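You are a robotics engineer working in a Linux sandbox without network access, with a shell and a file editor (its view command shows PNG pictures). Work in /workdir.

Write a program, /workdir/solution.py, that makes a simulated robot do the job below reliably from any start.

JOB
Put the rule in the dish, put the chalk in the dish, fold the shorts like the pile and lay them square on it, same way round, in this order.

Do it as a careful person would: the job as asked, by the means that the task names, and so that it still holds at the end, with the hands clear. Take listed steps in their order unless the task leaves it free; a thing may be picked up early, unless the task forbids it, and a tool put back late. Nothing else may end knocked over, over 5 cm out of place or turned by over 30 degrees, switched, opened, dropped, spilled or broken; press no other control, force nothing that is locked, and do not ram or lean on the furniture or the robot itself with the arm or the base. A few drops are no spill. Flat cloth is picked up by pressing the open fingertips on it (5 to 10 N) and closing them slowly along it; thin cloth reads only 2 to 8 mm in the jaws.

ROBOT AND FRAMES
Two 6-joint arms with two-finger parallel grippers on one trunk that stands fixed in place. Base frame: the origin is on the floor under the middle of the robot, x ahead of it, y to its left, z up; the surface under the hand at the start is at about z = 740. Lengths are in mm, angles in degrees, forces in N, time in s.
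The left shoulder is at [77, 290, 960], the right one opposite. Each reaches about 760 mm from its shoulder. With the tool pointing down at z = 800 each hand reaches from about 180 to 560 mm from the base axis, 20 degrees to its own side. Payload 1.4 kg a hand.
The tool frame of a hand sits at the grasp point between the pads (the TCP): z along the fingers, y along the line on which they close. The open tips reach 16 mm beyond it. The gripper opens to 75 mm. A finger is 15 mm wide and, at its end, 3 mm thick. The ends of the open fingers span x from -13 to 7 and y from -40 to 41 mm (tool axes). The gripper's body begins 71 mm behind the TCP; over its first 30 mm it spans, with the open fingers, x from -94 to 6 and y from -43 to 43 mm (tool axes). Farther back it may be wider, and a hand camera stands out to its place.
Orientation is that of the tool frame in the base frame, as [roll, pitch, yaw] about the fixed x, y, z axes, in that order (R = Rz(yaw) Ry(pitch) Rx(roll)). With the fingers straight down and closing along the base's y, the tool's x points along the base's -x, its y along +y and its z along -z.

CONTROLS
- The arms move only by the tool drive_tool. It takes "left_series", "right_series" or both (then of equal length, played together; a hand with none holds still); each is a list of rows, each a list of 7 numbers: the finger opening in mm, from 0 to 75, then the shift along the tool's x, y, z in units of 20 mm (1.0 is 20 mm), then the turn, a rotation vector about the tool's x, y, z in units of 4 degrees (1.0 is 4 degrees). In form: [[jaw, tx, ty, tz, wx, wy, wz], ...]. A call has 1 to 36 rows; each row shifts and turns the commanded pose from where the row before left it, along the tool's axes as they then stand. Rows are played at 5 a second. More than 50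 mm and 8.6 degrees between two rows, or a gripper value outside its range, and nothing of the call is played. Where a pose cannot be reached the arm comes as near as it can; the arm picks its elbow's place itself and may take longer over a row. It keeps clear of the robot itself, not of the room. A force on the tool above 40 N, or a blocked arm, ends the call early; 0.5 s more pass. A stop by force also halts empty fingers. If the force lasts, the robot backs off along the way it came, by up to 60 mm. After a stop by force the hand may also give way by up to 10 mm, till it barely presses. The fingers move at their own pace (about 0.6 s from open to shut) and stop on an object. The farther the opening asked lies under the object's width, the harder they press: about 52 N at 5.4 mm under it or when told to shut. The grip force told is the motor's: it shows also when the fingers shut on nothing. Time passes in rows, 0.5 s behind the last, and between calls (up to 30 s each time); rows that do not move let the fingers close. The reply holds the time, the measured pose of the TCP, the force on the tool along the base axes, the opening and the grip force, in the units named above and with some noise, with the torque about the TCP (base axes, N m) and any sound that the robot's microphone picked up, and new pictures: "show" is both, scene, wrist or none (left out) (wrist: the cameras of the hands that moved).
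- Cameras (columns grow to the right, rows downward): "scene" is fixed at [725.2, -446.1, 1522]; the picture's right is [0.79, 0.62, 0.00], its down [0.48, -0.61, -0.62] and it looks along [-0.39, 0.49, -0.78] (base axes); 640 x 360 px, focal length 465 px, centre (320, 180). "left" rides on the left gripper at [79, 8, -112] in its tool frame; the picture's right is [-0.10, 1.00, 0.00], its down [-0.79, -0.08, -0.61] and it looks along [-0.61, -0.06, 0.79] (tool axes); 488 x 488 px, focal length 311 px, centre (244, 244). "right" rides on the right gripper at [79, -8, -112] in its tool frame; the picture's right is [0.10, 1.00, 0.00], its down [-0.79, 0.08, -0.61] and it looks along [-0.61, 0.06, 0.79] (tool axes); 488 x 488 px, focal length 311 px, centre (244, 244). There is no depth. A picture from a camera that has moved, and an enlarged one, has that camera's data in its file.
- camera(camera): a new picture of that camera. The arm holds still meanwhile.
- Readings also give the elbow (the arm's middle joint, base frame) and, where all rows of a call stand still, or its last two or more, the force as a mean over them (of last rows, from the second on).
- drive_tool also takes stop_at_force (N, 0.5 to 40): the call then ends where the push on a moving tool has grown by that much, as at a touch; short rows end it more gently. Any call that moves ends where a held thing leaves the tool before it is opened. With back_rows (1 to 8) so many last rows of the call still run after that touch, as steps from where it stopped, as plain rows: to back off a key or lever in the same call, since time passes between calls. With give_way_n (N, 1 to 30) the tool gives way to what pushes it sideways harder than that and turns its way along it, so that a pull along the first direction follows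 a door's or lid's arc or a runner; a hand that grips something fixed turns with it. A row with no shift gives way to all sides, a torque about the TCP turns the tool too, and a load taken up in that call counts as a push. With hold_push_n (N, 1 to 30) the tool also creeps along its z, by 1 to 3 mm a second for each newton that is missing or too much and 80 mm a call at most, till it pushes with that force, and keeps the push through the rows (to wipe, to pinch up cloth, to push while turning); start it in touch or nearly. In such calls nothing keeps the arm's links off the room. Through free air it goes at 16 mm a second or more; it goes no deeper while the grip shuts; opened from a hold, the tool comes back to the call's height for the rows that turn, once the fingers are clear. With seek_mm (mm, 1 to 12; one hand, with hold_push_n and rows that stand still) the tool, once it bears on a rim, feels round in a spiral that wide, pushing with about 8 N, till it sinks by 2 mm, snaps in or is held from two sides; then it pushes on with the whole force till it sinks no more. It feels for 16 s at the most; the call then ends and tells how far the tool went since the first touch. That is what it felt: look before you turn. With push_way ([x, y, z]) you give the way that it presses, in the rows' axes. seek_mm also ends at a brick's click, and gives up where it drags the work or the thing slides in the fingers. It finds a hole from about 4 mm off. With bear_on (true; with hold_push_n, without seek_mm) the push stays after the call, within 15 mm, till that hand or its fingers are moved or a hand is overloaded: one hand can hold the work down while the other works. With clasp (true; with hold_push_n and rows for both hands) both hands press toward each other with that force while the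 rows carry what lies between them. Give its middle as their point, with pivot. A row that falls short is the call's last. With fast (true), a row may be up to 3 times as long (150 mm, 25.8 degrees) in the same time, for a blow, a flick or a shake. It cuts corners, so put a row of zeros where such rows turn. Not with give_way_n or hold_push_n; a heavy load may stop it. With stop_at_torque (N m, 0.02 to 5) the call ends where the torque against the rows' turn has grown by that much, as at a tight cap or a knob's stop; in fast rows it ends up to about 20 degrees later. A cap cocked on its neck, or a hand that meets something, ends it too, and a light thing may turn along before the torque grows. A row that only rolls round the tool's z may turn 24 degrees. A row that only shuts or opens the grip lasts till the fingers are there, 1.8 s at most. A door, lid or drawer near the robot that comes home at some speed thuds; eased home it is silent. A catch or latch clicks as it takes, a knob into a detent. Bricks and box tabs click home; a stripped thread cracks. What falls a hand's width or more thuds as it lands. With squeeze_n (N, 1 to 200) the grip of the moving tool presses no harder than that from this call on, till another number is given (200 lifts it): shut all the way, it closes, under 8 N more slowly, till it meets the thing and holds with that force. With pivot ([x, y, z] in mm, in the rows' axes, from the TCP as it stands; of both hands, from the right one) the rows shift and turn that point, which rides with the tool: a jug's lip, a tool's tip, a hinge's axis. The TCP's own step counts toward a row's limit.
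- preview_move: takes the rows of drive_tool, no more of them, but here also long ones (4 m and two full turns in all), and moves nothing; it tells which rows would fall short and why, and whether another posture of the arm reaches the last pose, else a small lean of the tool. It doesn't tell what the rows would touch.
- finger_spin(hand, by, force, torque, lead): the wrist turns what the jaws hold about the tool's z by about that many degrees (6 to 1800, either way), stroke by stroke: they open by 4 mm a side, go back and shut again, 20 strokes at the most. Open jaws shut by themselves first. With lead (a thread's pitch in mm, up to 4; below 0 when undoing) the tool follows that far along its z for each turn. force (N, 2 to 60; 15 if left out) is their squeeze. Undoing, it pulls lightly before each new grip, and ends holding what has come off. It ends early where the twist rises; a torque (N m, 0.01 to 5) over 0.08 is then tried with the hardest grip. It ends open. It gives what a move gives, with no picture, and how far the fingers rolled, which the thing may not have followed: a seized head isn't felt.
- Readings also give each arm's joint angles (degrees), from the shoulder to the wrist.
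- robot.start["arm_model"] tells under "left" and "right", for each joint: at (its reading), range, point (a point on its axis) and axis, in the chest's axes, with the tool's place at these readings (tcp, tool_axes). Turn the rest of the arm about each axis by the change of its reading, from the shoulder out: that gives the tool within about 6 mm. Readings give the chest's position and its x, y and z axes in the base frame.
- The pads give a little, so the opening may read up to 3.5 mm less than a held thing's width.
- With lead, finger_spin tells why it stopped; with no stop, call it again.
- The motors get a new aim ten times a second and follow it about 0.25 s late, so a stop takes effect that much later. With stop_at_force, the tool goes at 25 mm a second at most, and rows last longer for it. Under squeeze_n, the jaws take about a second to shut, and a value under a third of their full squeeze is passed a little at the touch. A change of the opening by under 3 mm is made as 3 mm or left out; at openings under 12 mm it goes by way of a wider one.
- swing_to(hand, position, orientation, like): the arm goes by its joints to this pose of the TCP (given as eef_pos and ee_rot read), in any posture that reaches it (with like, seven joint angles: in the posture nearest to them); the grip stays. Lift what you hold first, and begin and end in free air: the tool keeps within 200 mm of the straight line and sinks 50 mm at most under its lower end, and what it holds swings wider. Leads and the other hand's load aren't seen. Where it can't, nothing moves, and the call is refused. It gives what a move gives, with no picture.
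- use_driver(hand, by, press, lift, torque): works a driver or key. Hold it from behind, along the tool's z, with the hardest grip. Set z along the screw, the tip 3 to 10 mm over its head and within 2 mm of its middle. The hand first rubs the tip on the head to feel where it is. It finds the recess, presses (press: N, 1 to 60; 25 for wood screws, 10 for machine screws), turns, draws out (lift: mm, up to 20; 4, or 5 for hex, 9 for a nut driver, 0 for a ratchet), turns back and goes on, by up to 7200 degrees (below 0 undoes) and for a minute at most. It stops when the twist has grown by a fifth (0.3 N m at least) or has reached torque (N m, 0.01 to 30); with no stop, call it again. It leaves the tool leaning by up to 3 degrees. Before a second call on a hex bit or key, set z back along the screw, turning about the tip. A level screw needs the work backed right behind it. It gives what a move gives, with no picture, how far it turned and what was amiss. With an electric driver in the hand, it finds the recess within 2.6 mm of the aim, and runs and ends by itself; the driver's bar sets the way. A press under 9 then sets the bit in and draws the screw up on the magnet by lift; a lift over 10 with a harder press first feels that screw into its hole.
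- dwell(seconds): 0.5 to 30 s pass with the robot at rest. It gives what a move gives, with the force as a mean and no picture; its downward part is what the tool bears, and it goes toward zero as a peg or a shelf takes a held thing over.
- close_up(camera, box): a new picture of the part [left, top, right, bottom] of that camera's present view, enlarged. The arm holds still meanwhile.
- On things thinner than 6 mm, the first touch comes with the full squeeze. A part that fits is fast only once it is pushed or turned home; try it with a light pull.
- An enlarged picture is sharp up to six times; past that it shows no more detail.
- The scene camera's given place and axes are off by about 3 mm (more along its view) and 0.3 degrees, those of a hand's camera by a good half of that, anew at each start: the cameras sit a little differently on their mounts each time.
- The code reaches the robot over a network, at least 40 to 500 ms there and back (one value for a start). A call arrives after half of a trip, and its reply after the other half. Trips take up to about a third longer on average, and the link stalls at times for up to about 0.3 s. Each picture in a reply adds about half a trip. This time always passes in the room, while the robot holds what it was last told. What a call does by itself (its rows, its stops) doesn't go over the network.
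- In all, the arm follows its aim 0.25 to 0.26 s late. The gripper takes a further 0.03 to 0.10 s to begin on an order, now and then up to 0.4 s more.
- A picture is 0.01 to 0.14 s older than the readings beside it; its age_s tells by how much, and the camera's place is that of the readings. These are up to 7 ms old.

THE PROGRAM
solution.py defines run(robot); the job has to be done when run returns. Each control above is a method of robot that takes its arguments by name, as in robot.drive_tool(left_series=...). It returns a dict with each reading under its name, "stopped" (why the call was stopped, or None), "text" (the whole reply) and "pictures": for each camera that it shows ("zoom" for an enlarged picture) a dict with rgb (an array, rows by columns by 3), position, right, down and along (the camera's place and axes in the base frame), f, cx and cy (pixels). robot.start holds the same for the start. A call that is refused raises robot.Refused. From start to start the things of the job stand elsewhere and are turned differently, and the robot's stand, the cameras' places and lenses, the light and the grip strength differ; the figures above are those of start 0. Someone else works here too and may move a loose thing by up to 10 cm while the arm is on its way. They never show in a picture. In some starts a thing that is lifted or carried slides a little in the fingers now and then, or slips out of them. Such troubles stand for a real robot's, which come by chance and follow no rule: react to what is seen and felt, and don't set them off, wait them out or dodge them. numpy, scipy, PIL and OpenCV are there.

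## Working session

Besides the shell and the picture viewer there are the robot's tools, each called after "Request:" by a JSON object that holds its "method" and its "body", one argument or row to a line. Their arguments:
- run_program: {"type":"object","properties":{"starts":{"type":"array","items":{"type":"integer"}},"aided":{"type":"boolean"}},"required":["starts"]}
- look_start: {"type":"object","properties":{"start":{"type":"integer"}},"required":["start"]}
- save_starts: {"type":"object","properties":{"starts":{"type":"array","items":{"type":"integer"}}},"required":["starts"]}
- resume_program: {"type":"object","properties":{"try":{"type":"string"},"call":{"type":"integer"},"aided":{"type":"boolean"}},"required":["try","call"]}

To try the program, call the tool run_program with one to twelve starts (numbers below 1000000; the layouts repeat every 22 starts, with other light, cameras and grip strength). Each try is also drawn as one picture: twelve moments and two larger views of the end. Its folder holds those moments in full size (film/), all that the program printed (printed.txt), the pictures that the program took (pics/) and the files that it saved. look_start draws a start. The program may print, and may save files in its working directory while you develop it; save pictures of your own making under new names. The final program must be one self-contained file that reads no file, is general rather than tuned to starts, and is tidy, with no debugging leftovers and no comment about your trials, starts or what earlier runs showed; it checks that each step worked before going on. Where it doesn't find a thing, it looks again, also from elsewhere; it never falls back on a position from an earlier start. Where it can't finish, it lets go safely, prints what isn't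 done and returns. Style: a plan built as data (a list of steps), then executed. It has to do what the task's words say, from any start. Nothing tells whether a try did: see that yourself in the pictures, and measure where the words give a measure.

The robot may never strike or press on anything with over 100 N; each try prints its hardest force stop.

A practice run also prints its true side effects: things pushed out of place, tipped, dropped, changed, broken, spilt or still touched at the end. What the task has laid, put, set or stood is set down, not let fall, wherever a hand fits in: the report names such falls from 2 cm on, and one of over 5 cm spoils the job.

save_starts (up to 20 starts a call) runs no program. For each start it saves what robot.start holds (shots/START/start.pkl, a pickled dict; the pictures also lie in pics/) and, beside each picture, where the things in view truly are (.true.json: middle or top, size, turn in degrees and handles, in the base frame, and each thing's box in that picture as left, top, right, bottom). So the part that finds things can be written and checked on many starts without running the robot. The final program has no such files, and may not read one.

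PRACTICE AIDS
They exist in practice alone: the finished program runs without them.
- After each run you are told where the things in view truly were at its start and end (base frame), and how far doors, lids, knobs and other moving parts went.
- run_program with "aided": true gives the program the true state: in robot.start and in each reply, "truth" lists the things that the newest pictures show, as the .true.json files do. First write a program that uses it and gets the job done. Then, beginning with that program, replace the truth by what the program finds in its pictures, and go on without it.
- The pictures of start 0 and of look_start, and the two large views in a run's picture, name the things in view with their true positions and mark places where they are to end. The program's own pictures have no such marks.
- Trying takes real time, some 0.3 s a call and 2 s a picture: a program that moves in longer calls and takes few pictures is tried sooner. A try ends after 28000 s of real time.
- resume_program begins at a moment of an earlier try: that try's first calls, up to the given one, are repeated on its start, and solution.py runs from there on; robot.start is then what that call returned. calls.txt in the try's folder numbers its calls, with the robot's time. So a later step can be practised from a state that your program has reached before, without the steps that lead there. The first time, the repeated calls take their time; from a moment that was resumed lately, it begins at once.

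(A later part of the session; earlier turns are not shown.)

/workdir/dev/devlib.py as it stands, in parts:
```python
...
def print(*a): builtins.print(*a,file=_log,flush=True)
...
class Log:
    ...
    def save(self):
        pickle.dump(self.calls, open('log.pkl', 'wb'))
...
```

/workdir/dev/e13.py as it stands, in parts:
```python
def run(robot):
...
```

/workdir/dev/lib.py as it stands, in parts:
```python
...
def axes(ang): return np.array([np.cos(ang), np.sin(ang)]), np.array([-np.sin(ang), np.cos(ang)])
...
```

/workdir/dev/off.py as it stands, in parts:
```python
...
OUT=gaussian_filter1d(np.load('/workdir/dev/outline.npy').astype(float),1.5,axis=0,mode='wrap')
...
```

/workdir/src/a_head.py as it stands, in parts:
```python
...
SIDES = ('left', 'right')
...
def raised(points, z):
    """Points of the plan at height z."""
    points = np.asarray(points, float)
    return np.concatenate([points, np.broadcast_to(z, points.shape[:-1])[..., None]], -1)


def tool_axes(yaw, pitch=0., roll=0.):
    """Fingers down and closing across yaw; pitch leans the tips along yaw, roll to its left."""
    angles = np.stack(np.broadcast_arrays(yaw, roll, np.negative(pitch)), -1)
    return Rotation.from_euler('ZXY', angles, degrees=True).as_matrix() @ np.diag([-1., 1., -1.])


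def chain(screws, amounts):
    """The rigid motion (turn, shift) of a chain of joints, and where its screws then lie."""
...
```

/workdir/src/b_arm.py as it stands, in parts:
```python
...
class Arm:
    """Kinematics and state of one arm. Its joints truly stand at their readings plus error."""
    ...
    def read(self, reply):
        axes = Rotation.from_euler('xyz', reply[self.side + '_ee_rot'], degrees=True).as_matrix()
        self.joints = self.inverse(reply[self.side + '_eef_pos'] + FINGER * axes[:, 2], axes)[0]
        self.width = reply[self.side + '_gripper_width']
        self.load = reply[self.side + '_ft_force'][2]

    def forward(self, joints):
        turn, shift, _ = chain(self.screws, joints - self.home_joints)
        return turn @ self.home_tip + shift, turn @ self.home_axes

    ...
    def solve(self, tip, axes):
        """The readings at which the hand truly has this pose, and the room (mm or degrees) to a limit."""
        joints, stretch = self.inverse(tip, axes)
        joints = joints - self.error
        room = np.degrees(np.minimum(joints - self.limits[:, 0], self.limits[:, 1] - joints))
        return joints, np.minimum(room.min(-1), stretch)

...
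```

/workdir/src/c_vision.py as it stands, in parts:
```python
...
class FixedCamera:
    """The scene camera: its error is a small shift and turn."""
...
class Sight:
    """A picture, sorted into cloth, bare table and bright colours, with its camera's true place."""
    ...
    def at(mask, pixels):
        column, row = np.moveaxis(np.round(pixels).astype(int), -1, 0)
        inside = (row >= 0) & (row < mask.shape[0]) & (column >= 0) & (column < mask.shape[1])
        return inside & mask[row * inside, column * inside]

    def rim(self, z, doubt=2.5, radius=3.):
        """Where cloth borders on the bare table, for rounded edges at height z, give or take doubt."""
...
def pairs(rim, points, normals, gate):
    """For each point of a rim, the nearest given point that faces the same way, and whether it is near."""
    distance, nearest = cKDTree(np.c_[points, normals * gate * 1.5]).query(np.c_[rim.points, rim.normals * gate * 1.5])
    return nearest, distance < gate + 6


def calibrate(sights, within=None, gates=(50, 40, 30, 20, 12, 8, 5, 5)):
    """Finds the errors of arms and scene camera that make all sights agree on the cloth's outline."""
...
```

```bash
cd /workdir; head -12 runs/027_start0/my.txt; cat > dev/t8.py <<'E'
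exec(open('dev/off.py').read())
def load(d):
    L=pickle.load(open(d+'/log.pkl','rb'))
    arms={s:Arm(L[0][2],s) for s in SIDES}; scene=FixedCamera(); S=[]; T={}; prev={s:arms[s].joints for s in SIDES}
    for name,kw,r in L:
        for t in r.get('truth',[]): T.setdefault(t['name'],t)
        if 'left_eef_pos' in r:
            for s in SIDES:
                if s+'_series' in kw: prev[s]=arms[s].joints
                arms[s].read(r)
        for cam,p in r.get('pictures',{}).items():
            x=Sight(p,arms.get(cam,scene)); x.cam=cam; x.rgb=p['rgb']
            if cam in arms: x.q=arms[cam].joints.copy(); x.prev=prev[cam].copy(); x.tip,x.R=arms[cam].forward(x.q)
            S.append(x)
    return L,arms,scene,S,T
if __name__=='__main__':
    A=[]
    for d in sorted(glob.glob('runs/027_*')):
        L,arms,scene,S,T=load(d)
        tree=cKDTree(OUT); calibrate(S,lambda p:tree.query(p)[0]<45)
        for s in S: s.run=d; s.cloth=s.cloth
        A+=S; print(d,np.degrees(arms['left'].error),np.degrees(arms['right'].error))
    # free per-view poses against a common outline with heights
    K=len(OUT); off=np.zeros(K); hz=np.zeros(K)
    for s in A:
        s.c=s.read_place if s.cam in('zoom','scene') else s.tip-16*s.R[:,2]
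        T_=s.axes@np.linalg.inv(s.read_axes); s.x=np.r_[s.place-s.read_place-(T_-np.eye(3))@(s.read_place-s.c),Rotation.from_matrix(T_).as_rotvec()]
    def setp(s):
        T_=Rotation.from_rotvec(s.x[3:]).as_matrix(); s.axes=T_@s.read_axes; s.place=s.c+s.x[:3]+T_@(s.read_place-s.c)
    for it,gate in enumerate((20,14,10,6,5,4,4,4,4,4,4,4)):
        acc=np.zeros((K,5))
        for s in A:
            setp(s); r=s.rim(744.,doubt=2.5 if it<6 else 1.)
            if len(r.points)<10: s.H=np.zeros((6,6)); s.b=np.zeros(6); s.n=0; s.rms=0; continue
            j,near=pairs(r,OUT+ON*off[:,None],ON,gate)
            miss=((r.points-OUT[j])*r.normals).sum(1)-off[j]*(ON[j]*r.normals).sum(1)-hz[j]*r.slopes
            w=near/(r.blur**2+miss**2*r.blur**2/(r.blur**2+gate**2/9))
            m=raised(r.normals,r.slopes); J=np.c_[m,np.cross(raised(r.points,744.)-s.c,m)]
            s.H=J.T@(J*w[:,None])/8; g=J.T@(miss*w)/8; s.b=s.H@s.x-g; s.n=near.sum(); s.rms=np.sqrt((miss**2*w).sum()/max(w.sum(),1e-9))
            P0=np.diag(1/np.r_[[3.]*3,np.radians([.3]*3)]**2) if s.cam in('zoom','scene') else np.diag(1/np.r_[[8.]*3,np.radians([3]*3)]**2)
            s.x=np.linalg.solve(s.H+P0,s.b)
            np.add.at(acc,j,np.c_[w,w*r.slopes,w*r.slopes**2,w*miss,w*miss*r.slopes])
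        if it>3:
            a=gaussian_filter1d(acc,4,axis=0,mode='wrap'); M=np.stack([np.c_[a[:,0]+1e-2,a[:,1]],np.c_[a[:,1],a[:,2]+1e-1]],1)
            dlt=np.linalg.solve(M,a[:,3:,None])[...,0]; off+=dlt[:,0]; hz+=dlt[:,1]
        print(it,np.median([s.rms for s in A]).round(2),off.mean().round(2),off.std().round(2),hz.mean().round(2),hz.std().round(2))
    print(np.c_[OUT,off,hz][::60])
    pickle.dump([{k:getattr(s,k,None) for k in ('run','cam','q','prev','tip','R','x','H','b','n','rms','c','read_place','screws')} for s in A],open('dev/poses2.pkl','wb'))
    np.save('dev/outline2.npy',np.c_[OUT+ON*off[:,None],hz+744])
    for s in A:
        if s.run.endswith(('start1','start21')) and s.cam in SIDES: print(s.run[-3:],s.cam,np.degrees(s.q).round(),s.x[:3],np.degrees(s.x[3:]),s.n,round(s.rms,1),'sd',np.sqrt(np.diag(np.linalg.inv(s.H+1e-6*np.eye(6)))[:3]))
E
OMP_NUM_THREADS=1 python3 dev/t8.py
```

```text
left [310, 20, 840, -50, 40, -30] [-10.    2.5   0. ]
left [270, 0, 980, -65, 30, 15] [-0.9 -9.   1.6]
left [290, -40, 1070, -65, 25, 30] [-1.1 -6.7  0.4]
left [440, -40, 940, -50, 15, 40] [-0.6 21.2  0.9]
left [480, 300, 1020, -40, 35, -10] [-0.5  4.7 -3.5]
left [510, 180, 890, 0, 0, -45] [-2.8 -4.   6. ]
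left [290, 30, 1040, 25, -35, -45] [ 5.9 -1.8  5.9]
left [300, -150, 1090, 15, -5, -40] [-3.5 -1.4  9.1]
left [260, 10, 1070, 50, -15, -30] [-4.8 -0.8 -3.2]
left [380, -160, 890, 25, 20, -40] [5.3 5.5 0.9]
left [510, -140, 940, 60, -40, -50] [ 7.9 -0.6  4.3]
left [260, 160, 930, -85, 30, 25] [ 3.4 -1.9  0.4]
runs/027_start0 [ 0.3  0.5 -0.6  0.3 -0.3 -1.5] [-0.9  0.7 -0.8  1.2 -0.1  1.1]
runs/027_start1 [-0.4  1.  -0.4  3.1  1.3  0. ] [ 1.   0.1 -0.5  1.4  1.5 -0.3]
runs/027_start15 [ 1.1  0.4 -0.4  0.1  1.8 -3.6] [-0.8  0.1 -0.   1.7 -0.3  3.4]
runs/027_start16 [ 1.8  0.4 -0.5  0.7  2.2 -2.2] [-0.8  0.3 -0.3  3.5  1.3 -0.7]
runs/027_start2 [-0.4  0.2  0.1  1.1 -1.   0.4] [-1.2  0.5 -0.   0.6 -2.4 -3.6]
runs/027_start20 [-0.3  1.  -0.9  2.7  0.4 -1.6] [ 1.6 -0.1 -0.3  1.3  4.   0.3]
runs/027_start21 [-1.9  0.7 -0.2  2.   0.8 -2.8] [ 1.2  0.2 -0.3 -3.8 -0.9  1.4]
runs/027_start4 [-0.8  0.5  0.   2.5  0.   2.4] [ 0.3  0.3 -0.3  0.5  0.  -1.7]
0 3.87 0.0 0.0 0.0 0.0
1 1.05 0.0 0.0 0.0 0.0
2 0.87 0.0 0.0 0.0 0.0
3 0.79 0.0 0.0 0.0 0.0
4 0.77 0.08 0.48 0.05 0.8
5 0.58 0.08 0.59 0.1 1.04
6 0.55 0.09 0.72 0.1 1.25
7 0.51 0.1 0.8 0.13 1.37
8 0.48 0.11 0.87 0.13 1.46
9 0.47 0.12 0.92 0.13 1.51
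10 0.47 0.12 0.98 0.13 1.58
11 0.46 0.13 1.02 0.14 1.62
[[ 724.6  -93.     3.6    6.7]
 [ 671.   -68.7   -0.6    0.7]
 [ 611.   -31.3   -0.2    0.6]
 [ 551.    -1.3   -0.2    0.4]
 [ 491.    19.7   -0.3    0.1]
 [ 432.    40.     0.7   -0.5]
 [ 372.    55.6    0.2   -0.6]
 [ 312.    66.     0.7   -0.1]
 [ 256.    67.    -2.2    3. ]
 [ 254.     7.     1.    -0.2]
 [ 248.   -53.     0.5   -0. ]
 [ 243.  -113.     0.5    0. ]
 [ 237.  -173.    -0.3    0.5]
 [ 266.  -210.4    0.3   -1.2]
 [ 326.  -221.4    0.7   -1.2]
 [ 386.  -234.1    0.4   -1.1]
 [ 400.  -271.     0.2    1.7]
 [ 340.  -274.7    0.7    1.2]
 [ 280.  -275.8    0.8    1.1]
 [ 226.4 -287.    -0.7    1. ]
 [ 221.  -347.    -0.8    0.1]
 [ 216.  -407.    -0.4    0.1]
 [ 211.  -467.    -0.3   -0.3]
 [ 204.1 -527.    -1.6    1.9]
 [ 236.  -556.2   -0.4    0.9]
 [ 296.  -556.2    0.2   -0.5]
 [ 356.  -555.     0.9   -1.2]
 [ 415.  -540.     2.7   -1.1]
 [ 475.  -535.9    1.    -0.4]
 [ 535.  -523.3   -0.4    0.1]
 [ 595.  -502.9   -0.5    0.2]
 [ 655.  -476.8    0.1    0.6]
 [ 695.  -455.    -3.6    5.6]
 [ 697.6 -395.     0.9   -2.2]
 [ 702.  -335.     1.7   -1.8]
 [ 707.9 -275.     1.3   -1.7]
 [ 713.1 -215.     1.1   -1.8]
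 [ 719.4 -155.    -0.1   -1.4]
 [ 724.8  -95.     4.6    6.1]]
rt1 right [32. 18. 89. 72. 90. 32.] [0.9 0.3 1.4] [-2.7 -0.6  1. ] 305 0.3 sd [0.9 2.5 0.7]
rt1 left [-34.   4.  97.  80.  91. -34.] [-12.2  -1.5   0.4] [-1.   3.9  0.4] 0 0 sd [1000. 1000. 1000.]
rt1 left [ 32.  13. 134.  -2.  57.   5.] [ 4.7  7.8 -7.5] [3.3 2.6 0.3] 117 0.5 sd [1.2 1.  2.2]
rt1 left [ 61.  -1. 107.  40.  99. -10.] [ 5.2  8.6 -9.3] [4.3 0.2 0.5] 250 0.6 sd [1.1 1.6 1.5]
rt1 left [ 70.  17.  68.  67. 119. -10.] [ 5.5  5.5 -7. ] [ 4.2 -0.7  0.2] 273 0.4 sd [1.6 2.  1.6]
rt1 left [ 55.  51.  45.  70. 131.  -6.] [ 6.9  5.3 -3.1] [4.  0.3 0.5] 153 0.3 sd [2.3 2.2 4.3]
rt1 left [-10.  22.  69.  71.  61. -40.] [-0.9  2.5 -0.1] [0.5 3.8 0.8] 114 0.7 sd [6.3 3.7 6.9]
rt1 left [-0. 59. 44. 77. 45. -4.] [1.2 1.8 0.1] [1.4 3.1 0.1] 122 0.6 sd [3.6 2.6 4.5]
rt1 left [22. 16. 88. 72. 35. 35.] [ 2.5  0.9 -8. ] [ 3.   2.2 -0.3] 250 0.4 sd [1.5 1.1 2.4]
rt1 left [50. 28. 53. 63. 68. 70.] [  6.1   3.8 -14.8] [4.3 1.  0.5] 266 0.5 sd [1.7 1.3 1.9]
rt1 left [ 42. -10. 101.  60.  76.  91.] [  3.5   4.4 -12.3] [3.9 1.3 0.5] 248 0.4 sd [1.4 1.7 1.7]
rt1 left [ 54.  32.  94.  14. 103.  83.] [  6.6   1.3 -10.6] [4.9 1.4 1.7] 130 1.0 sd [ 4.5 12.   7.1]
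rt1 left [31. 50. 69.  9. 54. 89.] [  3.   -3.1 -10.7] [4.2 2.5 2. ] 124 0.5 sd [15.6 13.5 10.5]
rt1 left [ 34. -37. 145.  35.  78. -54.] [ 3.7 12.2 -5.9] [2.9 2.2 0.5] 211 0.5 sd [1.2 1.3 2.7]
rt1 left [  1.   2. 115.  23.  56. -73.] [  2.2   4.  -10.4] [0.6 3.9 1.1] 172 0.7 sd [4.6 2.  3.6]
rt1 left [ 18.  34.  96.  14.  55. -97.] [  2.3   3.4 -12.2] [2.3 3.5 0.8] 199 0.6 sd [2.6 1.4 1.3]
rt1 left [ 31. -13. 105.  55.  89. -99.] [ 2.2  4.8 -6.9] [3.  2.1 0.9] 222 0.6 sd [2.9 1.2 2.4]
rt1 left [  27.   14.   72.   70.   82. -102.] [ 2.1  3.4 -6.4] [3.1 2.2 0.6] 281 0.5 sd [2.6 1.  1.6]
rt1 left [  29.   47.   42.   73.   61. -102.] [ 2.1  5.9 -9.7] [3.6 2.4 0.6] 253 0.5 sd [2.1 1.2 1.5]
rt1 left [ 60.  29.  99.  21. 124. -86.] [ 6.9  6.3 -9.2] [4.5 0.5 0.4] 262 0.3 sd [1.2 0.8 1.1]
rt1 left [ 78. -26. 122.  53. 132. -60.] [ 6.6  5.5 -4.6] [ 4.3 -1.4  0.7] 212 0.7 sd [1.7 1.4 3. ]
rt1 left [ -4. -30. 125.  64.  59. -98.] [ 1.6  7.  -4.7] [0.7 3.6 0.5] 182 0.6 sd [2.3 1.7 4. ]
rt1 left [-19.  -2.  99.  83.  88. -13.] [-0.5 -1.8  0.5] [-0.6  2.7  0.2] 76 0.4 sd [12.  33.6 62.2]
rt1 right [-27.   4. 105.  77.  72. -18.] [-2.6 -2.3 -1.4] [-0.4  0.3  0.9] 364 0.4 sd [0.7 0.8 1. ]
rt1 right [  1. -31. 126.  60.  80. -75.] [ 0.  -3.3  0.9] [-1.2  0.5  0.3] 295 0.5 sd [1.5 0.9 2.1]
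rt1 right [  7.   1. 122.  35. 117. -82.] [ 0.8 -1.7  2.7] [-1.   0.7  0.1] 242 0.2 sd [1.6 2.2 0.6]
rt1 right [ 43.  19.  90.  61. 102. -87.] [ 6.8 -0.   3.4] [-2.3  0.1  0.6] 258 0.5 sd [2.2 3.  0.6]
rt1 right [ 15.  49.  56.  74.  86. -77.] [ 4.5 -2.8  1.2] [-1.4  0.3  0.7] 197 0.5 sd [1.8 1.2 1.2]
rt1 right [ -12.   16.   71.   68.   73. -103.] [-1.8 -1.4  0. ] [-1.   1.  -0.1] 195 0.6 sd [3.9 1.9 1.7]
rt1 right [ -39.   57.   53.   60.   43. -104.] [-3.3 -3.  -2.9] [ 0.1  0.9 -0.1] 127 0.5 sd [4.7 2.9 2.7]
rt1 right [-38.  29. 109.  11.  40. -99.] [-1.9 -3.  -2.3] [ 0.6  1.5 -0.6] 130 0.6 sd [4.2 1.3 2.1]
rt1 right [ 10. -21. 159. -11.  72. -85.] [ 4.  -3.3 -0.3] [-1.2  0.8 -0.5] 149 0.3 sd [1.2 0.8 1.7]
rt1 right [ 64. -31. 156.  35. 125. -55.] [ 4.9 -3.2  6.7] [-2.4 -1.   0.3] 245 0.3 sd [0.6 0.9 2. ]
rt1 right [ 73.   7. 123.  65. 136. -19.] [6.5 2.1 8.1] [-2.  -1.2  0.8] 255 0.4 sd [0.8 1.6 2. ]
rt1 right [ 54.  32.  83.  75. 104.  60.] [ 2.5 -2.2 -1.5] [-2.2 -1.6  1.5] 343 0.3 sd [0.6 1.4 1. ]
rt1 right [ 28.  53.  51.  74. 114.  94.] [ 0.7 -3.5  0.5] [-2.2  0.1  1. ] 164 0.4 sd [2.3 1.1 1. ]
rt1 right [ 5. 24. 74. 67. 91. 86.] [ 1.1 -1.7 -3.9] [-2.1  0.8  0.1] 218 0.5 sd [2.2 0.9 1.9]
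rt1 right [28. -9. 99. 72. 95. 78.] [-1.1 -2.  -1.2] [-2.1 -0.5  0.2] 268 0.4 sd [1.6 1.1 1.3]
rt1 right [-14. -18. 114.  63.  84.  94.] [ 0.2 -1.5  0.6] [-0.8  1.2  0.3] 310 0.4 sd [1.7 1.8 1.6]
rt1 right [ -4. -38. 149.  27.  83. 106.] [ 1.4 -1.7 -0.8] [-1.   1.  -0.6] 236 0.5 sd [1.6 0.9 2. ]
rt1 right [-26.   8. 141.  12.  57.  97.] [ 2.   2.  -1.4] [-0.6  1.4  0.1] 266 0.3 sd [1.3 0.9 1.1]
rt1 right [-41.  42.  73.  66.  62.  93.] [-0.7  4.2 -2.4] [-0.1  0.5  0.7] 168 0.3 sd [2.3 2.3 1.8]
rt1 right [ 53.  13. 125.  15. 126.  98.] [ 0.1 -6.8 -0.9] [-2.3 -0.6  0.8] 109 0.4 sd [2.4 2.6 2.2]
rt1 right [-58.  27.  71.  81.  89.  -6.] [-2.7  1.2 -0.7] [0.9 0.9 0.5] 99 0.2 sd [ 44.4 171.4  11.7]
t21 right [22. 22. 85. 73. 90. 21.] [ 4.3  9.  -2. ] [ 1.5 -3.6 -1.6] 223 0.6 sd [1.8 1.8 1.2]
t21 left [-33.   6. 105.  70.  90. -32.] [-12.9   6.4  -0.1] [-0.8  2.5 -1. ] 0 0 sd [1000. 1000. 1000.]
t21 left [ 32.  13. 133.  -2.  57.   5.] [ 3.4  5.7 -4.5] [ 2.8 -0.  -1.4] 121 0.5 sd [1.4 0.9 2.2]
t21 left [ 62.  -1. 107.  40.  99. -10.] [ 3.8  7.8 -6.9] [ 3.9 -1.1 -2. ] 244 0.6 sd [1.1 1.7 1.6]
t21 left [ 70.  17.  68.  68. 119. -10.] [ 3.1  4.5 -4.5] [ 4.3 -1.1 -2. ] 272 0.4 sd [1.6 1.9 1.7]
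t21 left [ 55.  51.  46.  69. 131.  -7.] [ 5.2  4.3 -1.1] [ 4.3  0.6 -1.4] 165 0.3 sd [2.  1.3 2. ]
t21 left [-10.  22.  68.  71.  60. -40.] [-1.   2.8 -0.2] [ 0.9  1.4 -1.5] 109 0.8 sd [6.4 3.7 7. ]
t21 left [-0. 58. 47. 76. 45. -4.] [-0.6  1.3  0.5] [ 0.9  0.1 -1.5] 124 0.7 sd [3.3 2.5 4.3]
t21 left [22. 16. 89. 71. 35. 35.] [-0.  -0.1 -5.4] [ 1.4 -0.7 -1.6] 263 0.4 sd [1.3 1.1 2.3]
t21 left [50. 28. 53. 63. 68. 69.] [  0.9   1.6 -10.8] [ 3.2 -1.3 -1.7] 262 0.4 sd [1.7 1.3 2. ]
t21 left [ 42. -10. 101.  59.  77.  92.] [-0.4  1.4 -9.5] [ 3.3 -0.8 -1.8] 253 0.3 sd [1.5 1.7 1.6]
t21 left [ 54.  31.  94.  13. 103.  84.] [ 3.7  0.2 -9.2] [ 4.9 -0.4 -0.7] 129 1.0 sd [ 5.9 11.7  6.6]
t21 left [31. 50. 68.  9. 53. 90.] [ 2.  -3.3 -8.2] [ 3.4 -0.3  0.2] 123 0.5 sd [26.1 21.9 15.6]
t21 left [ 34. -38. 145.  35.  78. -53.] [ 3.   8.7 -3.2] [ 2.8  0.2 -1.9] 210 0.6 sd [1.2 1.4 2.8]
t21 left [  2.   2. 114.  23.  57. -73.] [ 2.2  2.1 -7.2] [ 1.4  1.2 -1. ] 167 0.6 sd [4.4 1.6 3.3]
t21 left [ 18.  34.  95.  15.  55. -97.] [ 2.9  1.2 -7.9] [ 2.1  0.7 -1.1] 204 0.7 sd [2.5 1.4 1.3]
t21 left [ 31. -13. 104.  56.  89. -98.] [ 1.7  3.4 -4.1] [ 3.   0.7 -1.6] 236 0.7 sd [2.8 1.1 2.3]
t21 left [  27.   12.   74.   70.   82. -102.] [ 2.5  1.7 -3.4] [ 2.7  0.8 -2.1] 286 0.6 sd [2.6 0.9 1.6]
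t21 left [  29.   47.   42.   72.   61. -102.] [ 3.4  3.2 -6.8] [ 2.4  0.2 -1.7] 254 0.5 sd [2.2 1.2 1.5]
t21 left [ 60.  30.  98.  22. 124. -86.] [ 5.5  3.  -5.7] [ 4.8  0.1 -1.5] 254 0.3 sd [1.3 0.8 1. ]
t21 left [ 78. -26. 120.  54. 132. -60.] [ 4.4  3.4 -1.7] [ 4.7 -1.8 -1.1] 220 0.7 sd [1.7 1.4 3. ]
t21 left [ -5. -30. 126.  63.  59. -99.] [ 2.5  5.7 -0.7] [ 1.1  1.2 -1.9] 175 0.5 sd [2.3 1.7 4. ]
t21 left [-20.  -2.  99.  83.  88. -12.] [-1.6 -1.3  0. ] [-0.8  1.5 -2.5] 78 0.4 sd [11.5 23.4 33.1]
t21 right [-27.   5. 105.  77.  72. -18.] [-0.3 -6.7 -4.2] [-1.4 -4.6 -2. ] 346 0.4 sd [0.6 0.8 1. ]
t21 right [ -0. -31. 126.  61.  79. -75.] [-1.4  1.5  9. ] [ 1.2 -4.5 -1.4] 294 0.4 sd [1.4 1.  2.2]
t21 right [  8.   1. 122.  36. 117. -83.] [-2.8 -2.2  3.1] [ 2.3 -5.  -1.3] 179 0.2 sd [2.1 2.7 0.7]
t21 right [ 43.  19.  90.  60. 103. -87.] [-6.1 12.  -1.7] [ 3.1 -2.6 -1.4] 208 0.2 sd [4.2 4.  0.8]
t21 right [ 15.  50.  55.  75.  86. -77.] [-0.6  2.8 -2.1] [ 1.6 -3.9 -1.7] 189 0.5 sd [1.7 1.2 1.2]
t21 right [ -12.   16.   71.   68.   73. -103.] [-1.8 -3.5  8.6] [ 0.4 -4.2 -1.2] 160 0.6 sd [4.  2.3 2. ]
t21 right [ -39.   57.   54.   60.   43. -104.] [ 2.1 -8.5  2.7] [ 0.1 -2.8 -0.8] 108 0.6 sd [10.6  5.   4.5]
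t21 right [-38.  29. 109.   9.  40. -99.] [ 2.2 -8.2 10.4] [ 0.1 -2.6 -0.4] 134 0.5 sd [7.9 2.2 2.6]
t21 right [  9. -22. 159.  -9.  71. -85.] [-2.4  2.  13.8] [ 2.3 -3.4  0.1] 110 0.6 sd [1.5 1.4 2.1]
t21 right [ 64. -31. 156.  35. 125. -57.] [-11.4  11.6   4. ] [ 3.9 -1.  -1. ] 272 0.4 sd [0.6 0.9 1.8]
t21 right [ 73.   7. 123.  66. 136. -18.] [-13.7  11.   -8.3] [ 4.1 -1.  -2.2] 296 0.5 sd [0.6 1.6 1.5]
t21 right [ 54.  33.  82.  76. 104.  60.] [-6.2 14.3 -9.2] [ 3.5 -2.9 -1.6] 281 0.4 sd [0.6 1.6 1.2]
t21 right [ 28.  53.  51.  74. 114.  95.] [ 1.9  1.6 -0.3] [ 2.6 -3.6 -1.5] 154 0.4 sd [2.3 1.  1.1]
t21 right [ 4. 24. 75. 66. 90. 86.] [ 4.4 -1.3  3.3] [ 0.8 -4.1 -1.6] 189 0.5 sd [2.9 1.1 2.4]
t21 right [28. -8. 98. 72. 95. 78.] [-0.9  8.7  6.4] [ 2.7 -3.5 -1.4] 251 0.7 sd [1.6 1.3 1.4]
t21 right [-14. -18. 115.  63.  84.  94.] [ 2.3 -8.9 11.9] [ 0.4 -4.3 -1.4] 289 0.5 sd [1.8 2.  1.7]
t21 right [ -4. -38. 149.  27.  84. 106.] [ 0.2 -3.7 14.4] [ 0.9 -4.4 -0.9] 213 0.7 sd [2.  1.  3.1]
t21 right [-26.   8. 141.  11.  57.  97.] [-0.1 -9.3 10.6] [-0.4 -3.6 -1.2] 241 0.3 sd [1.2 0.9 1.1]
t21 right [-41.  41.  73.  66.  62.  93.] [ -1.4 -11.7   5.5] [-2.3 -3.  -1.8] 130 0.3 sd [5.2 3.4 3. ]
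t21 right [ 53.  13. 125.  15. 126.  99.] [-3.   7.4  6.6] [ 3.7 -2.  -0.4] 111 0.5 sd [3.1 1.7 1.6]
t21 right [-59.  27.  71.  81.  89.  -6.] [-3.2 -9.9  2.7] [-4.7 -2.5 -2.1] 81 0.3 sd [ 67.  300.6  24.5]
```

```bash
cd /workdir; cat > dev/t9.py <<'E'
exec(open('dev/off.py').read())
from scipy.linalg import block_diag
np.set_printoptions(precision=2)
D=pickle.load(open('dev/poses2.pkl','rb')); G={}; rad=np.pi/180
for d in D:
    if d['cam'] not in SIDES or d['n']<60: continue
    sc=d['screws'][:6]; c=d['c']; R=d['R']
    J=np.vstack([(np.cross(sc[:,:3],c)+sc[:,3:]).T,sc[:,:3].T])*rad
    sl=lambda v: np.vstack([v,0*v]); ro=lambda w: np.vstack([0*w,w])
    cam=np.vstack([np.cross(R.T,c-d['read_place']).T,R])*rad
    tau=-J[2]/rad/300   # gravity torque of a load at the TCP
    s=np.sign(d['q']-d['prev'])*(abs(d['q']-d['prev'])>.02)
    B={f'j{i+1}':J[:,i:i+1] for i in range(6)}
    B.update({'tcp_tool':ro(R*rad),'tcp_base':ro(np.eye(3)*rad),'tcp_j':ro(J[3:]),'pos_base':sl(np.eye(3)),'pos_tool':sl(R),'camrot':cam,
       'gain':J*(d['q']-np.radians([0,20,90,50,90,0])),'harm':np.c_[J*np.sin(d['q']),J*np.cos(d['q'])],'grav':J*tau,'back':J*s,'basetilt':np.vstack([np.cross(np.eye(3),c-[60,300 if d['cam']=='left' else -300,920]).T,np.eye(3)])*rad})
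    N={'n_pos':sl(np.eye(3)),'n_tcp':ro(np.eye(3)*rad),'n_joint':J}
    Sx=np.diag([1,1,1,rad,rad,rad]); w,V=np.linalg.eigh(Sx@d['H']@Sx); ok=w>1e-3
    W=(V[:,ok]*np.sqrt(w[ok])).T@np.linalg.inv(Sx); y=(V[:,ok].T@Sx@d['b'])/np.sqrt(w[ok])
    G.setdefault((d['run'],d['cam']),[]).append((y,{n:W@v for n,v in B.items()},{n:W@v for n,v in N.items()}))
data=[]
for g in G.values():
    y=np.concatenate([v[0] for v in g]); K={}; As={}
    for n in g[0][1]: A=np.vstack([v[1][n] for v in g]); K[n]=A@A.T; As[n]=A
    for n in g[0][2]: K[n]=block_diag(*[v[2][n]@v[2][n].T for v in g])
    K['obs']=np.eye(len(y)); data.append((y,K,As))
def fit(names,show=()):
    def f(l):
        s=np.exp(2*l); t=0; g=np.zeros(len(l))
        for y,K,_ in data:
            C=sum(a*K[n] for a,n in zip(s,names)); Ci=np.linalg.inv(C); al=Ci@y
            t+=.5*(y@al+np.linalg.slogdet(C)[1]); M=Ci-np.outer(al,al); g+=[a*(M*K[n]).sum() for a,n in zip(s,names)]
        return t,g
    r=minimize(f,np.zeros(len(names))-.5,jac=True,method='L-BFGS-B',bounds=[(-5,3)]*len(names))
    print(round(r.fun,1),{n:round(float(np.exp(l)),2) for n,l in zip(names,r.x) if l>-4})
    s=dict(zip(names,np.exp(2*r.x)))
    if show:
      for key,(y,K,As) in zip(G,data):
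        al=np.linalg.solve(sum(s[n]*K[n] for n in names),y); print(key[0][-4:],key[1][0],*[np.concatenate([s[n]*As[n].T@al for n in grp]).round(1) for grp in show])
n=['n_pos','n_tcp','n_joint','obs']; j=[f'j{i+1}' for i in range(6)]; m=['pos_tool','camrot']
if __name__=='__main__':
    fit(j+m+n)
    fit(j+m+n+['pos_base'])
    fit(j+m+n+['pos_base','tcp_base'])
    fit(j+m+n+['grav','back'])
    fit(list(data[0][1]),[j,['pos_base'],['tcp_base'],['tcp_tool'],['grav'],['back']])
E
OMP_NUM_THREADS=1 python3 dev/t9.py
```

```text
3567.0 {'j1': 0.63, 'j2': 1.02, 'j3': 1.48, 'j4': 2.52, 'j5': 1.6, 'j6': 2.02, 'pos_tool': 2.24, 'camrot': 0.22, 'n_pos': 2.72, 'n_tcp': 0.37, 'obs': 0.7}
3129.4 {'j1': 0.44, 'j2': 0.51, 'j3': 0.4, 'j4': 1.96, 'j5': 1.59, 'j6': 2.05, 'pos_tool': 1.45, 'camrot': 0.22, 'n_pos': 1.12, 'n_tcp': 0.33, 'obs': 0.97, 'pos_base': 4.55}
2914.6 {'j1': 0.47, 'j2': 0.85, 'j3': 0.62, 'j4': 2.18, 'j5': 1.58, 'j6': 2.0, 'pos_tool': 1.42, 'camrot': 0.21, 'n_pos': 1.13, 'n_tcp': 0.2, 'obs': 0.98, 'pos_base': 4.83, 'tcp_base': 0.49}
3523.8 {'j1': 0.63, 'j2': 1.31, 'j3': 1.8, 'j4': 2.47, 'j5': 1.61, 'j6': 2.01, 'pos_tool': 2.19, 'camrot': 0.25, 'n_pos': 2.5, 'n_tcp': 0.33, 'obs': 0.76, 'grav': 0.6, 'back': 0.03}
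2467.0 {'j2': 0.71, 'j4': 1.79, 'j5': 1.54, 'j6': 2.0, 'tcp_tool': 0.14, 'tcp_j': 0.19, 'pos_base': 4.78, 'pos_tool': 1.32, 'gain': 0.08, 'harm': 0.08, 'grav': 0.61, 'back': 0.05, 'basetilt': 0.85, 'n_pos': 0.7, 'n_tcp': 0.08, 'n_joint': 0.04, 'obs': 0.83}
art0 r [-0.  -0.2 -0.   1.  -0.2  1.3] [ 3.  -2.3 -2.6] [0. 0. 0.] [-0.1 -0.1  0. ] [ 0.   0.5 -0.5  1.1  0.7  0.5] [ 0.  -0.   0.  -0.1 -0.1 -0. ]
art0 l [-0.   0.4 -0.  -0.4 -0.2 -1.2] [-2.3  1.2  0.1] [-0.  0. -0.] [ 0.  -0.1  0. ] [ 0.   0.7 -0.3  0.5  0.6  0.9] [ 0.  -0.1  0.  -0.  -0.1 -0. ]
art1 r [ 0.   0.7  0.   0.7  1.3 -0.6] [ 3.7  1.  -0.9] [-0. -0.  0.] [-0.1 -0.1  0. ] [ 0.   0.4 -0.2  0.8  0.7  0.2] [-0. -0. -0. -0. -0. -0.]
art1 l [0.  1.1 0.  2.5 1.2 0.5] [12.3  0.6 -2. ] [-0. -0. -0.] [ 0.1  0.  -0. ] [0.  0.5 0.1 0.2 0.4 0.5] [ 0.  -0.   0.  -0.  -0.1 -0. ]
rt15 r [-0.   0.8  0.   1.3 -0.4  3.2] [ 6.  -2.5 -1.3] [ 0. -0.  0.] [-0.1 -0.   0. ] [ 0.   0.2 -0.   0.7  0.3  0.4] [ 0.   0.  -0.  -0.  -0.1 -0.1]
rt15 l [ 0.   0.7 -0.  -0.7  2.  -3.4] [-2.4 -1.7 -0. ] [-0.  0.  0.] [ 0.  -0.2  0. ] [ 0.   0.7 -0.1  0.4  0.6  0.5] [ 0.  -0.1  0.  -0.  -0.1  0. ]
rt16 r [ 0.   0.2 -0.   3.4  1.  -0.7] [13.6  0.8 -3.5] [ 0. -0.  0.] [ 0.1 -0.3 -0. ] [ 0.   0.4 -0.2  1.   0.8  0.5] [ 0. -0. -0. -0. -0. -0.]
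rt16 l [ 0.   0.7 -0.   0.   2.2 -2.2] [ 0.4  0.2 -2.7] [-0.  0.  0.] [-0.1 -0.2  0. ] [ 0.   0.6 -0.2  0.5  0.5  0.5] [ 0.  -0.1  0.  -0.  -0.   0. ]
art2 r [-0.   0.5 -0.   0.3 -2.7 -3.5] [ 1.3 -2.4 -1.9] [ 0.  0. -0.] [ 0.2 -0.  -0. ] [ 0.   0.3 -0.2  0.9  0.6  0.4] [ 0.  0. -0. -0. -0. -0.]
art2 l [-0.   0.8 -0.   0.5 -0.8  1.1] [ 2.4  4.6 -1.1] [-0.  0.  0.] [ 0.2 -0.1  0. ] [ 0.   0.7 -0.3  0.5  0.6  0.4] [ 0.  -0.   0.  -0.  -0.1 -0. ]
rt20 r [0.  0.3 0.  0.5 3.7 0.2] [ 2.3  2.2 -0.7] [0. 0. 0.] [ 0.  -0.1  0. ] [ 0.   0.3 -0.1  0.8  0.7  0.4] [ 0.  -0.  -0.  -0.  -0.1  0. ]
rt20 l [ 0.   0.5 -0.   1.8  0.6 -1.6] [ 7.6  2.2 -2.3] [0. 0. 0.] [ 0.  -0.2  0. ] [ 0.   0.6 -0.2  0.7  0.6  0.5] [ 0.  -0.1  0.  -0.  -0.1  0. ]
rt21 r [-0.   0.4 -0.  -4.2 -1.2  1.3] [-17.   -2.    1.6] [-0.  0.  0.] [ 0.1 -0.   0. ] [ 0.   0.4 -0.4  0.7  0.7  0.3] [-0. -0. -0. -0. -0. -0.]
rt21 l [ 0.   1.   0.   1.8  0.8 -2.1] [ 8.3 -0.4 -2. ] [-0. -0. -0.] [ 0.1 -0.1  0. ] [ 0.   0.5 -0.1  0.4  0.5  0.4] [ 0.  -0.1  0.  -0.  -0.1  0. ]
art4 r [-0.   0.7  0.  -0.  -0.2 -1.6] [ 1.3 -0.4 -0.3] [ 0. -0.  0.] [ 0.1 -0.2 -0. ] [ 0.   0.4 -0.2  0.8  0.9  0.2] [-0.  -0.  -0.  -0.  -0.1 -0. ]
art4 l [-0.   0.4  0.   2.2  0.2  2.8] [10.1  2.1 -1.3] [-0.  0. -0.] [ 0.2 -0.1 -0. ] [0.  0.6 0.  0.3 0.5 0.4] [ 0.  -0.1  0.  -0.  -0.1 -0. ]
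```

```bash
cd /workdir; cat > /tmp/t.py <<'E'
src=open('dev/t9.py').read().split("if __name__")[0]; exec(src)
fixed={'j2':.5,'j3':.3,'j4':1.9,'j5':1.6,'j6':2,'pos_base':6,'basetilt':.8,'pos_tool':1.4,'camrot':.2,'n_pos':.7,'n_tcp':.1,'obs':.85}
# common gravity coefficients by generalised least squares
M=np.eye(6)*.01; b=np.zeros(6); Cs=[]
for y,K,As in data:
    Ci=np.linalg.inv(sum(v*v*K[n] for n,v in fixed.items())); A=As['grav']; M+=A.T@Ci@A; b+=A.T@Ci@y; Cs.append(Ci)
g=np.linalg.solve(M,b); print('grav',g,np.sqrt(np.diag(np.linalg.inv(M))))
data[:]=[(y-As['grav']@g,K,As) for y,K,As in data]
fit(j+m+n+['pos_base','basetilt','grav','back','gain','harm'])
fit(j+m+n+['pos_base','basetilt'],[j,['pos_base'],['basetilt'],['pos_tool']])
arms={s:Arm(START,s) for s in SIDES}
Z=[]
for key,(y,K,As),Ci in zip(G,data,Cs):
    al=Ci@y; Z.append((key[1],{n:fixed[n]**2*As[n].T@al for n in fixed if n in As}))
for tip,ang in (((260,0,800),(0,0,0)),((360,0,760),(0,0,0)),((360,0,950),(0,0,0)),((460,0,760),(0,0,0)),((360,-150,760),(-25,0,0)),((300,-200,950),(0,0,0)),((360,150,760),(25,0,0)),((560,0,760),(0,20,0))):
    E=[]
    for side,z in Z:
        sg=1 if side=='left' else -1; a=arms[side]; t=np.array([tip[0],sg*(300+tip[1]),tip[2]],float); q=a.solve(t,tool_axes(sg*ang[0],*ang[1:]))[0]
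        sc=chain(a.screws,q-a.home_joints)[2]; J=(np.cross(sc[:,:3],t)+sc[:,3:]).T*rad
        dq=np.r_[0,[z[f'j{i}'][0] for i in range(2,7)]]+g*(-J[2]/rad/300)
        E.append(J@dq+z['pos_base']+np.cross(z['basetilt']*rad,t-[60,300*sg,920]))
    print(tip,np.mean(E,0),np.std(E,0))
E
OMP_NUM_THREADS=1 python3 /tmp/t.py
```

```text
grav [ 0.    0.23 -0.32  0.96  0.79  1.74] [10.    0.02  0.05  0.07  0.06  0.17]
2386.8 {'j2': 1.25, 'j4': 1.92, 'j5': 1.56, 'j6': 2.0, 'pos_tool': 1.34, 'camrot': 0.13, 'n_pos': 0.72, 'n_tcp': 0.08, 'n_joint': 0.04, 'obs': 0.84, 'pos_base': 4.79, 'basetilt': 0.87, 'back': 0.04, 'gain': 0.05, 'harm': 0.07}
2446.5 {'j2': 1.28, 'j3': 0.18, 'j4': 1.89, 'j5': 1.56, 'j6': 1.98, 'pos_tool': 1.34, 'camrot': 0.13, 'n_pos': 0.72, 'n_tcp': 0.1, 'n_joint': 0.06, 'obs': 0.84, 'pos_base': 4.8, 'basetilt': 0.84}
art0 r [-0.   0.5 -0.3  1.1 -0.1  1.3] [ 2.7 -2.3 -1.2] [ 0.1 -0.6 -0.1] [ 0.2 -0.4  0.7]
art0 l [-0.   1.3 -0.1 -0.4 -0.3 -1.2] [-2.3  1.7  1.9] [-0.2 -1.1  0. ] [-0.2  0.1 -1.3]
art1 r [ 0.   1.1 -0.   0.8  1.4 -0.6] [ 3.9  1.  -0.1] [ 0.2 -1.3  0.2] [ 1.7 -1.2  0.1]
art1 l [0.  1.8 0.1 2.7 1.2 0.5] [12.6  1.1 -0.3] [-0.1 -1.7 -0.4] [-0.3  0.1  0.1]
rt15 r [-0.   1.   0.1  1.4 -0.4  3.2] [ 6.  -2.6 -1. ] [ 0.  -1.4 -0.3] [ 3.5  0.5 -0.7]
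rt15 l [ 0.   1.7  0.  -0.5  2.  -3.3] [-2.4 -1.7  1.4] [-0.5 -1.6 -0.4] [ 0.7 -1.4  0.6]
rt16 r [ 0.   0.6 -0.   3.5  1.1 -0.7] [13.7  0.8 -2.8] [ 0.  -1.1  0.1] [ 1.9  0.6 -0.4]
rt16 l [ 0.   1.6 -0.1  0.2  2.2 -2.1] [ 0.6  0.4 -1.1] [-0.6 -1.8 -0.8] [-0.3  0.9  1.4]
art2 r [-0.   0.9 -0.   0.5 -2.7 -3.5] [ 1.5 -2.4 -1.1] [-0.2 -1.2 -0.8] [ 0.4 -1.2  1.1]
art2 l [-0.   1.8 -0.1  0.6 -0.9  1.1] [2.7 4.8 0.7] [-0.4 -1.6  0.2] [ 2.6 -1.4 -1.9]
rt20 r [0.  0.7 0.1 0.7 3.9 0.2] [2.7 2.1 0.1] [ 0.3 -1.2  1.1] [ 1.9 -1.1 -1.1]
rt20 l [ 0.   1.5 -0.2  2.2  0.5 -1.5] [8.  2.4 0.2] [-0.5 -1.1 -0.1] [ 0.3 -1.3 -0.4]
rt21 r [-0.   0.9 -0.1 -4.2 -1.2  1.3] [-17.2  -2.1   2.9] [-0.4 -1.1 -0.5] [-0.7  0.6  3.4]
rt21 l [ 0.   1.6  0.1  1.9  0.7 -2.1] [ 8.6 -0.1 -1. ] [-0.3 -1.7 -0.3] [ 1.3 -0.5  0.5]
art4 r [-0.   1.2 -0.   0.2 -0.2 -1.6] [ 1.6 -0.5  0.4] [ 0.1 -1.3 -0.1] [0.1 0.6 1.5]
art4 l [0.  1.1 0.1 2.3 0.2 2.8] [10.4  2.4 -0.8] [-0.2 -1.1 -0. ] [ 1.6 -0.  -0.6]
(260, 0, 800) [0.66 0.48 1.22] [1.09 2.77 0.4 ]
(360, 0, 760) [0.4  0.15 0.88] [1.14 2.18 0.54]
(360, 0, 950) [0.39 0.6  1.32] [0.88 2.84 0.5 ]
(460, 0, 760) [ 0.22 -0.09  0.51] [1.07 1.94 0.8 ]
(360, -150, 760) [1.61 1.23 0.42] [1.27 5.69 0.76]
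(300, -200, 950) [1.44 1.57 0.04] [1.51 6.   0.67]
(360, 150, 760) [ 0.44 -1.13 -0.42] [1.44 3.85 0.93]
(560, 0, 760) [-0.72 -0.32 -0.86] [1.06 1.99 2.81]
```

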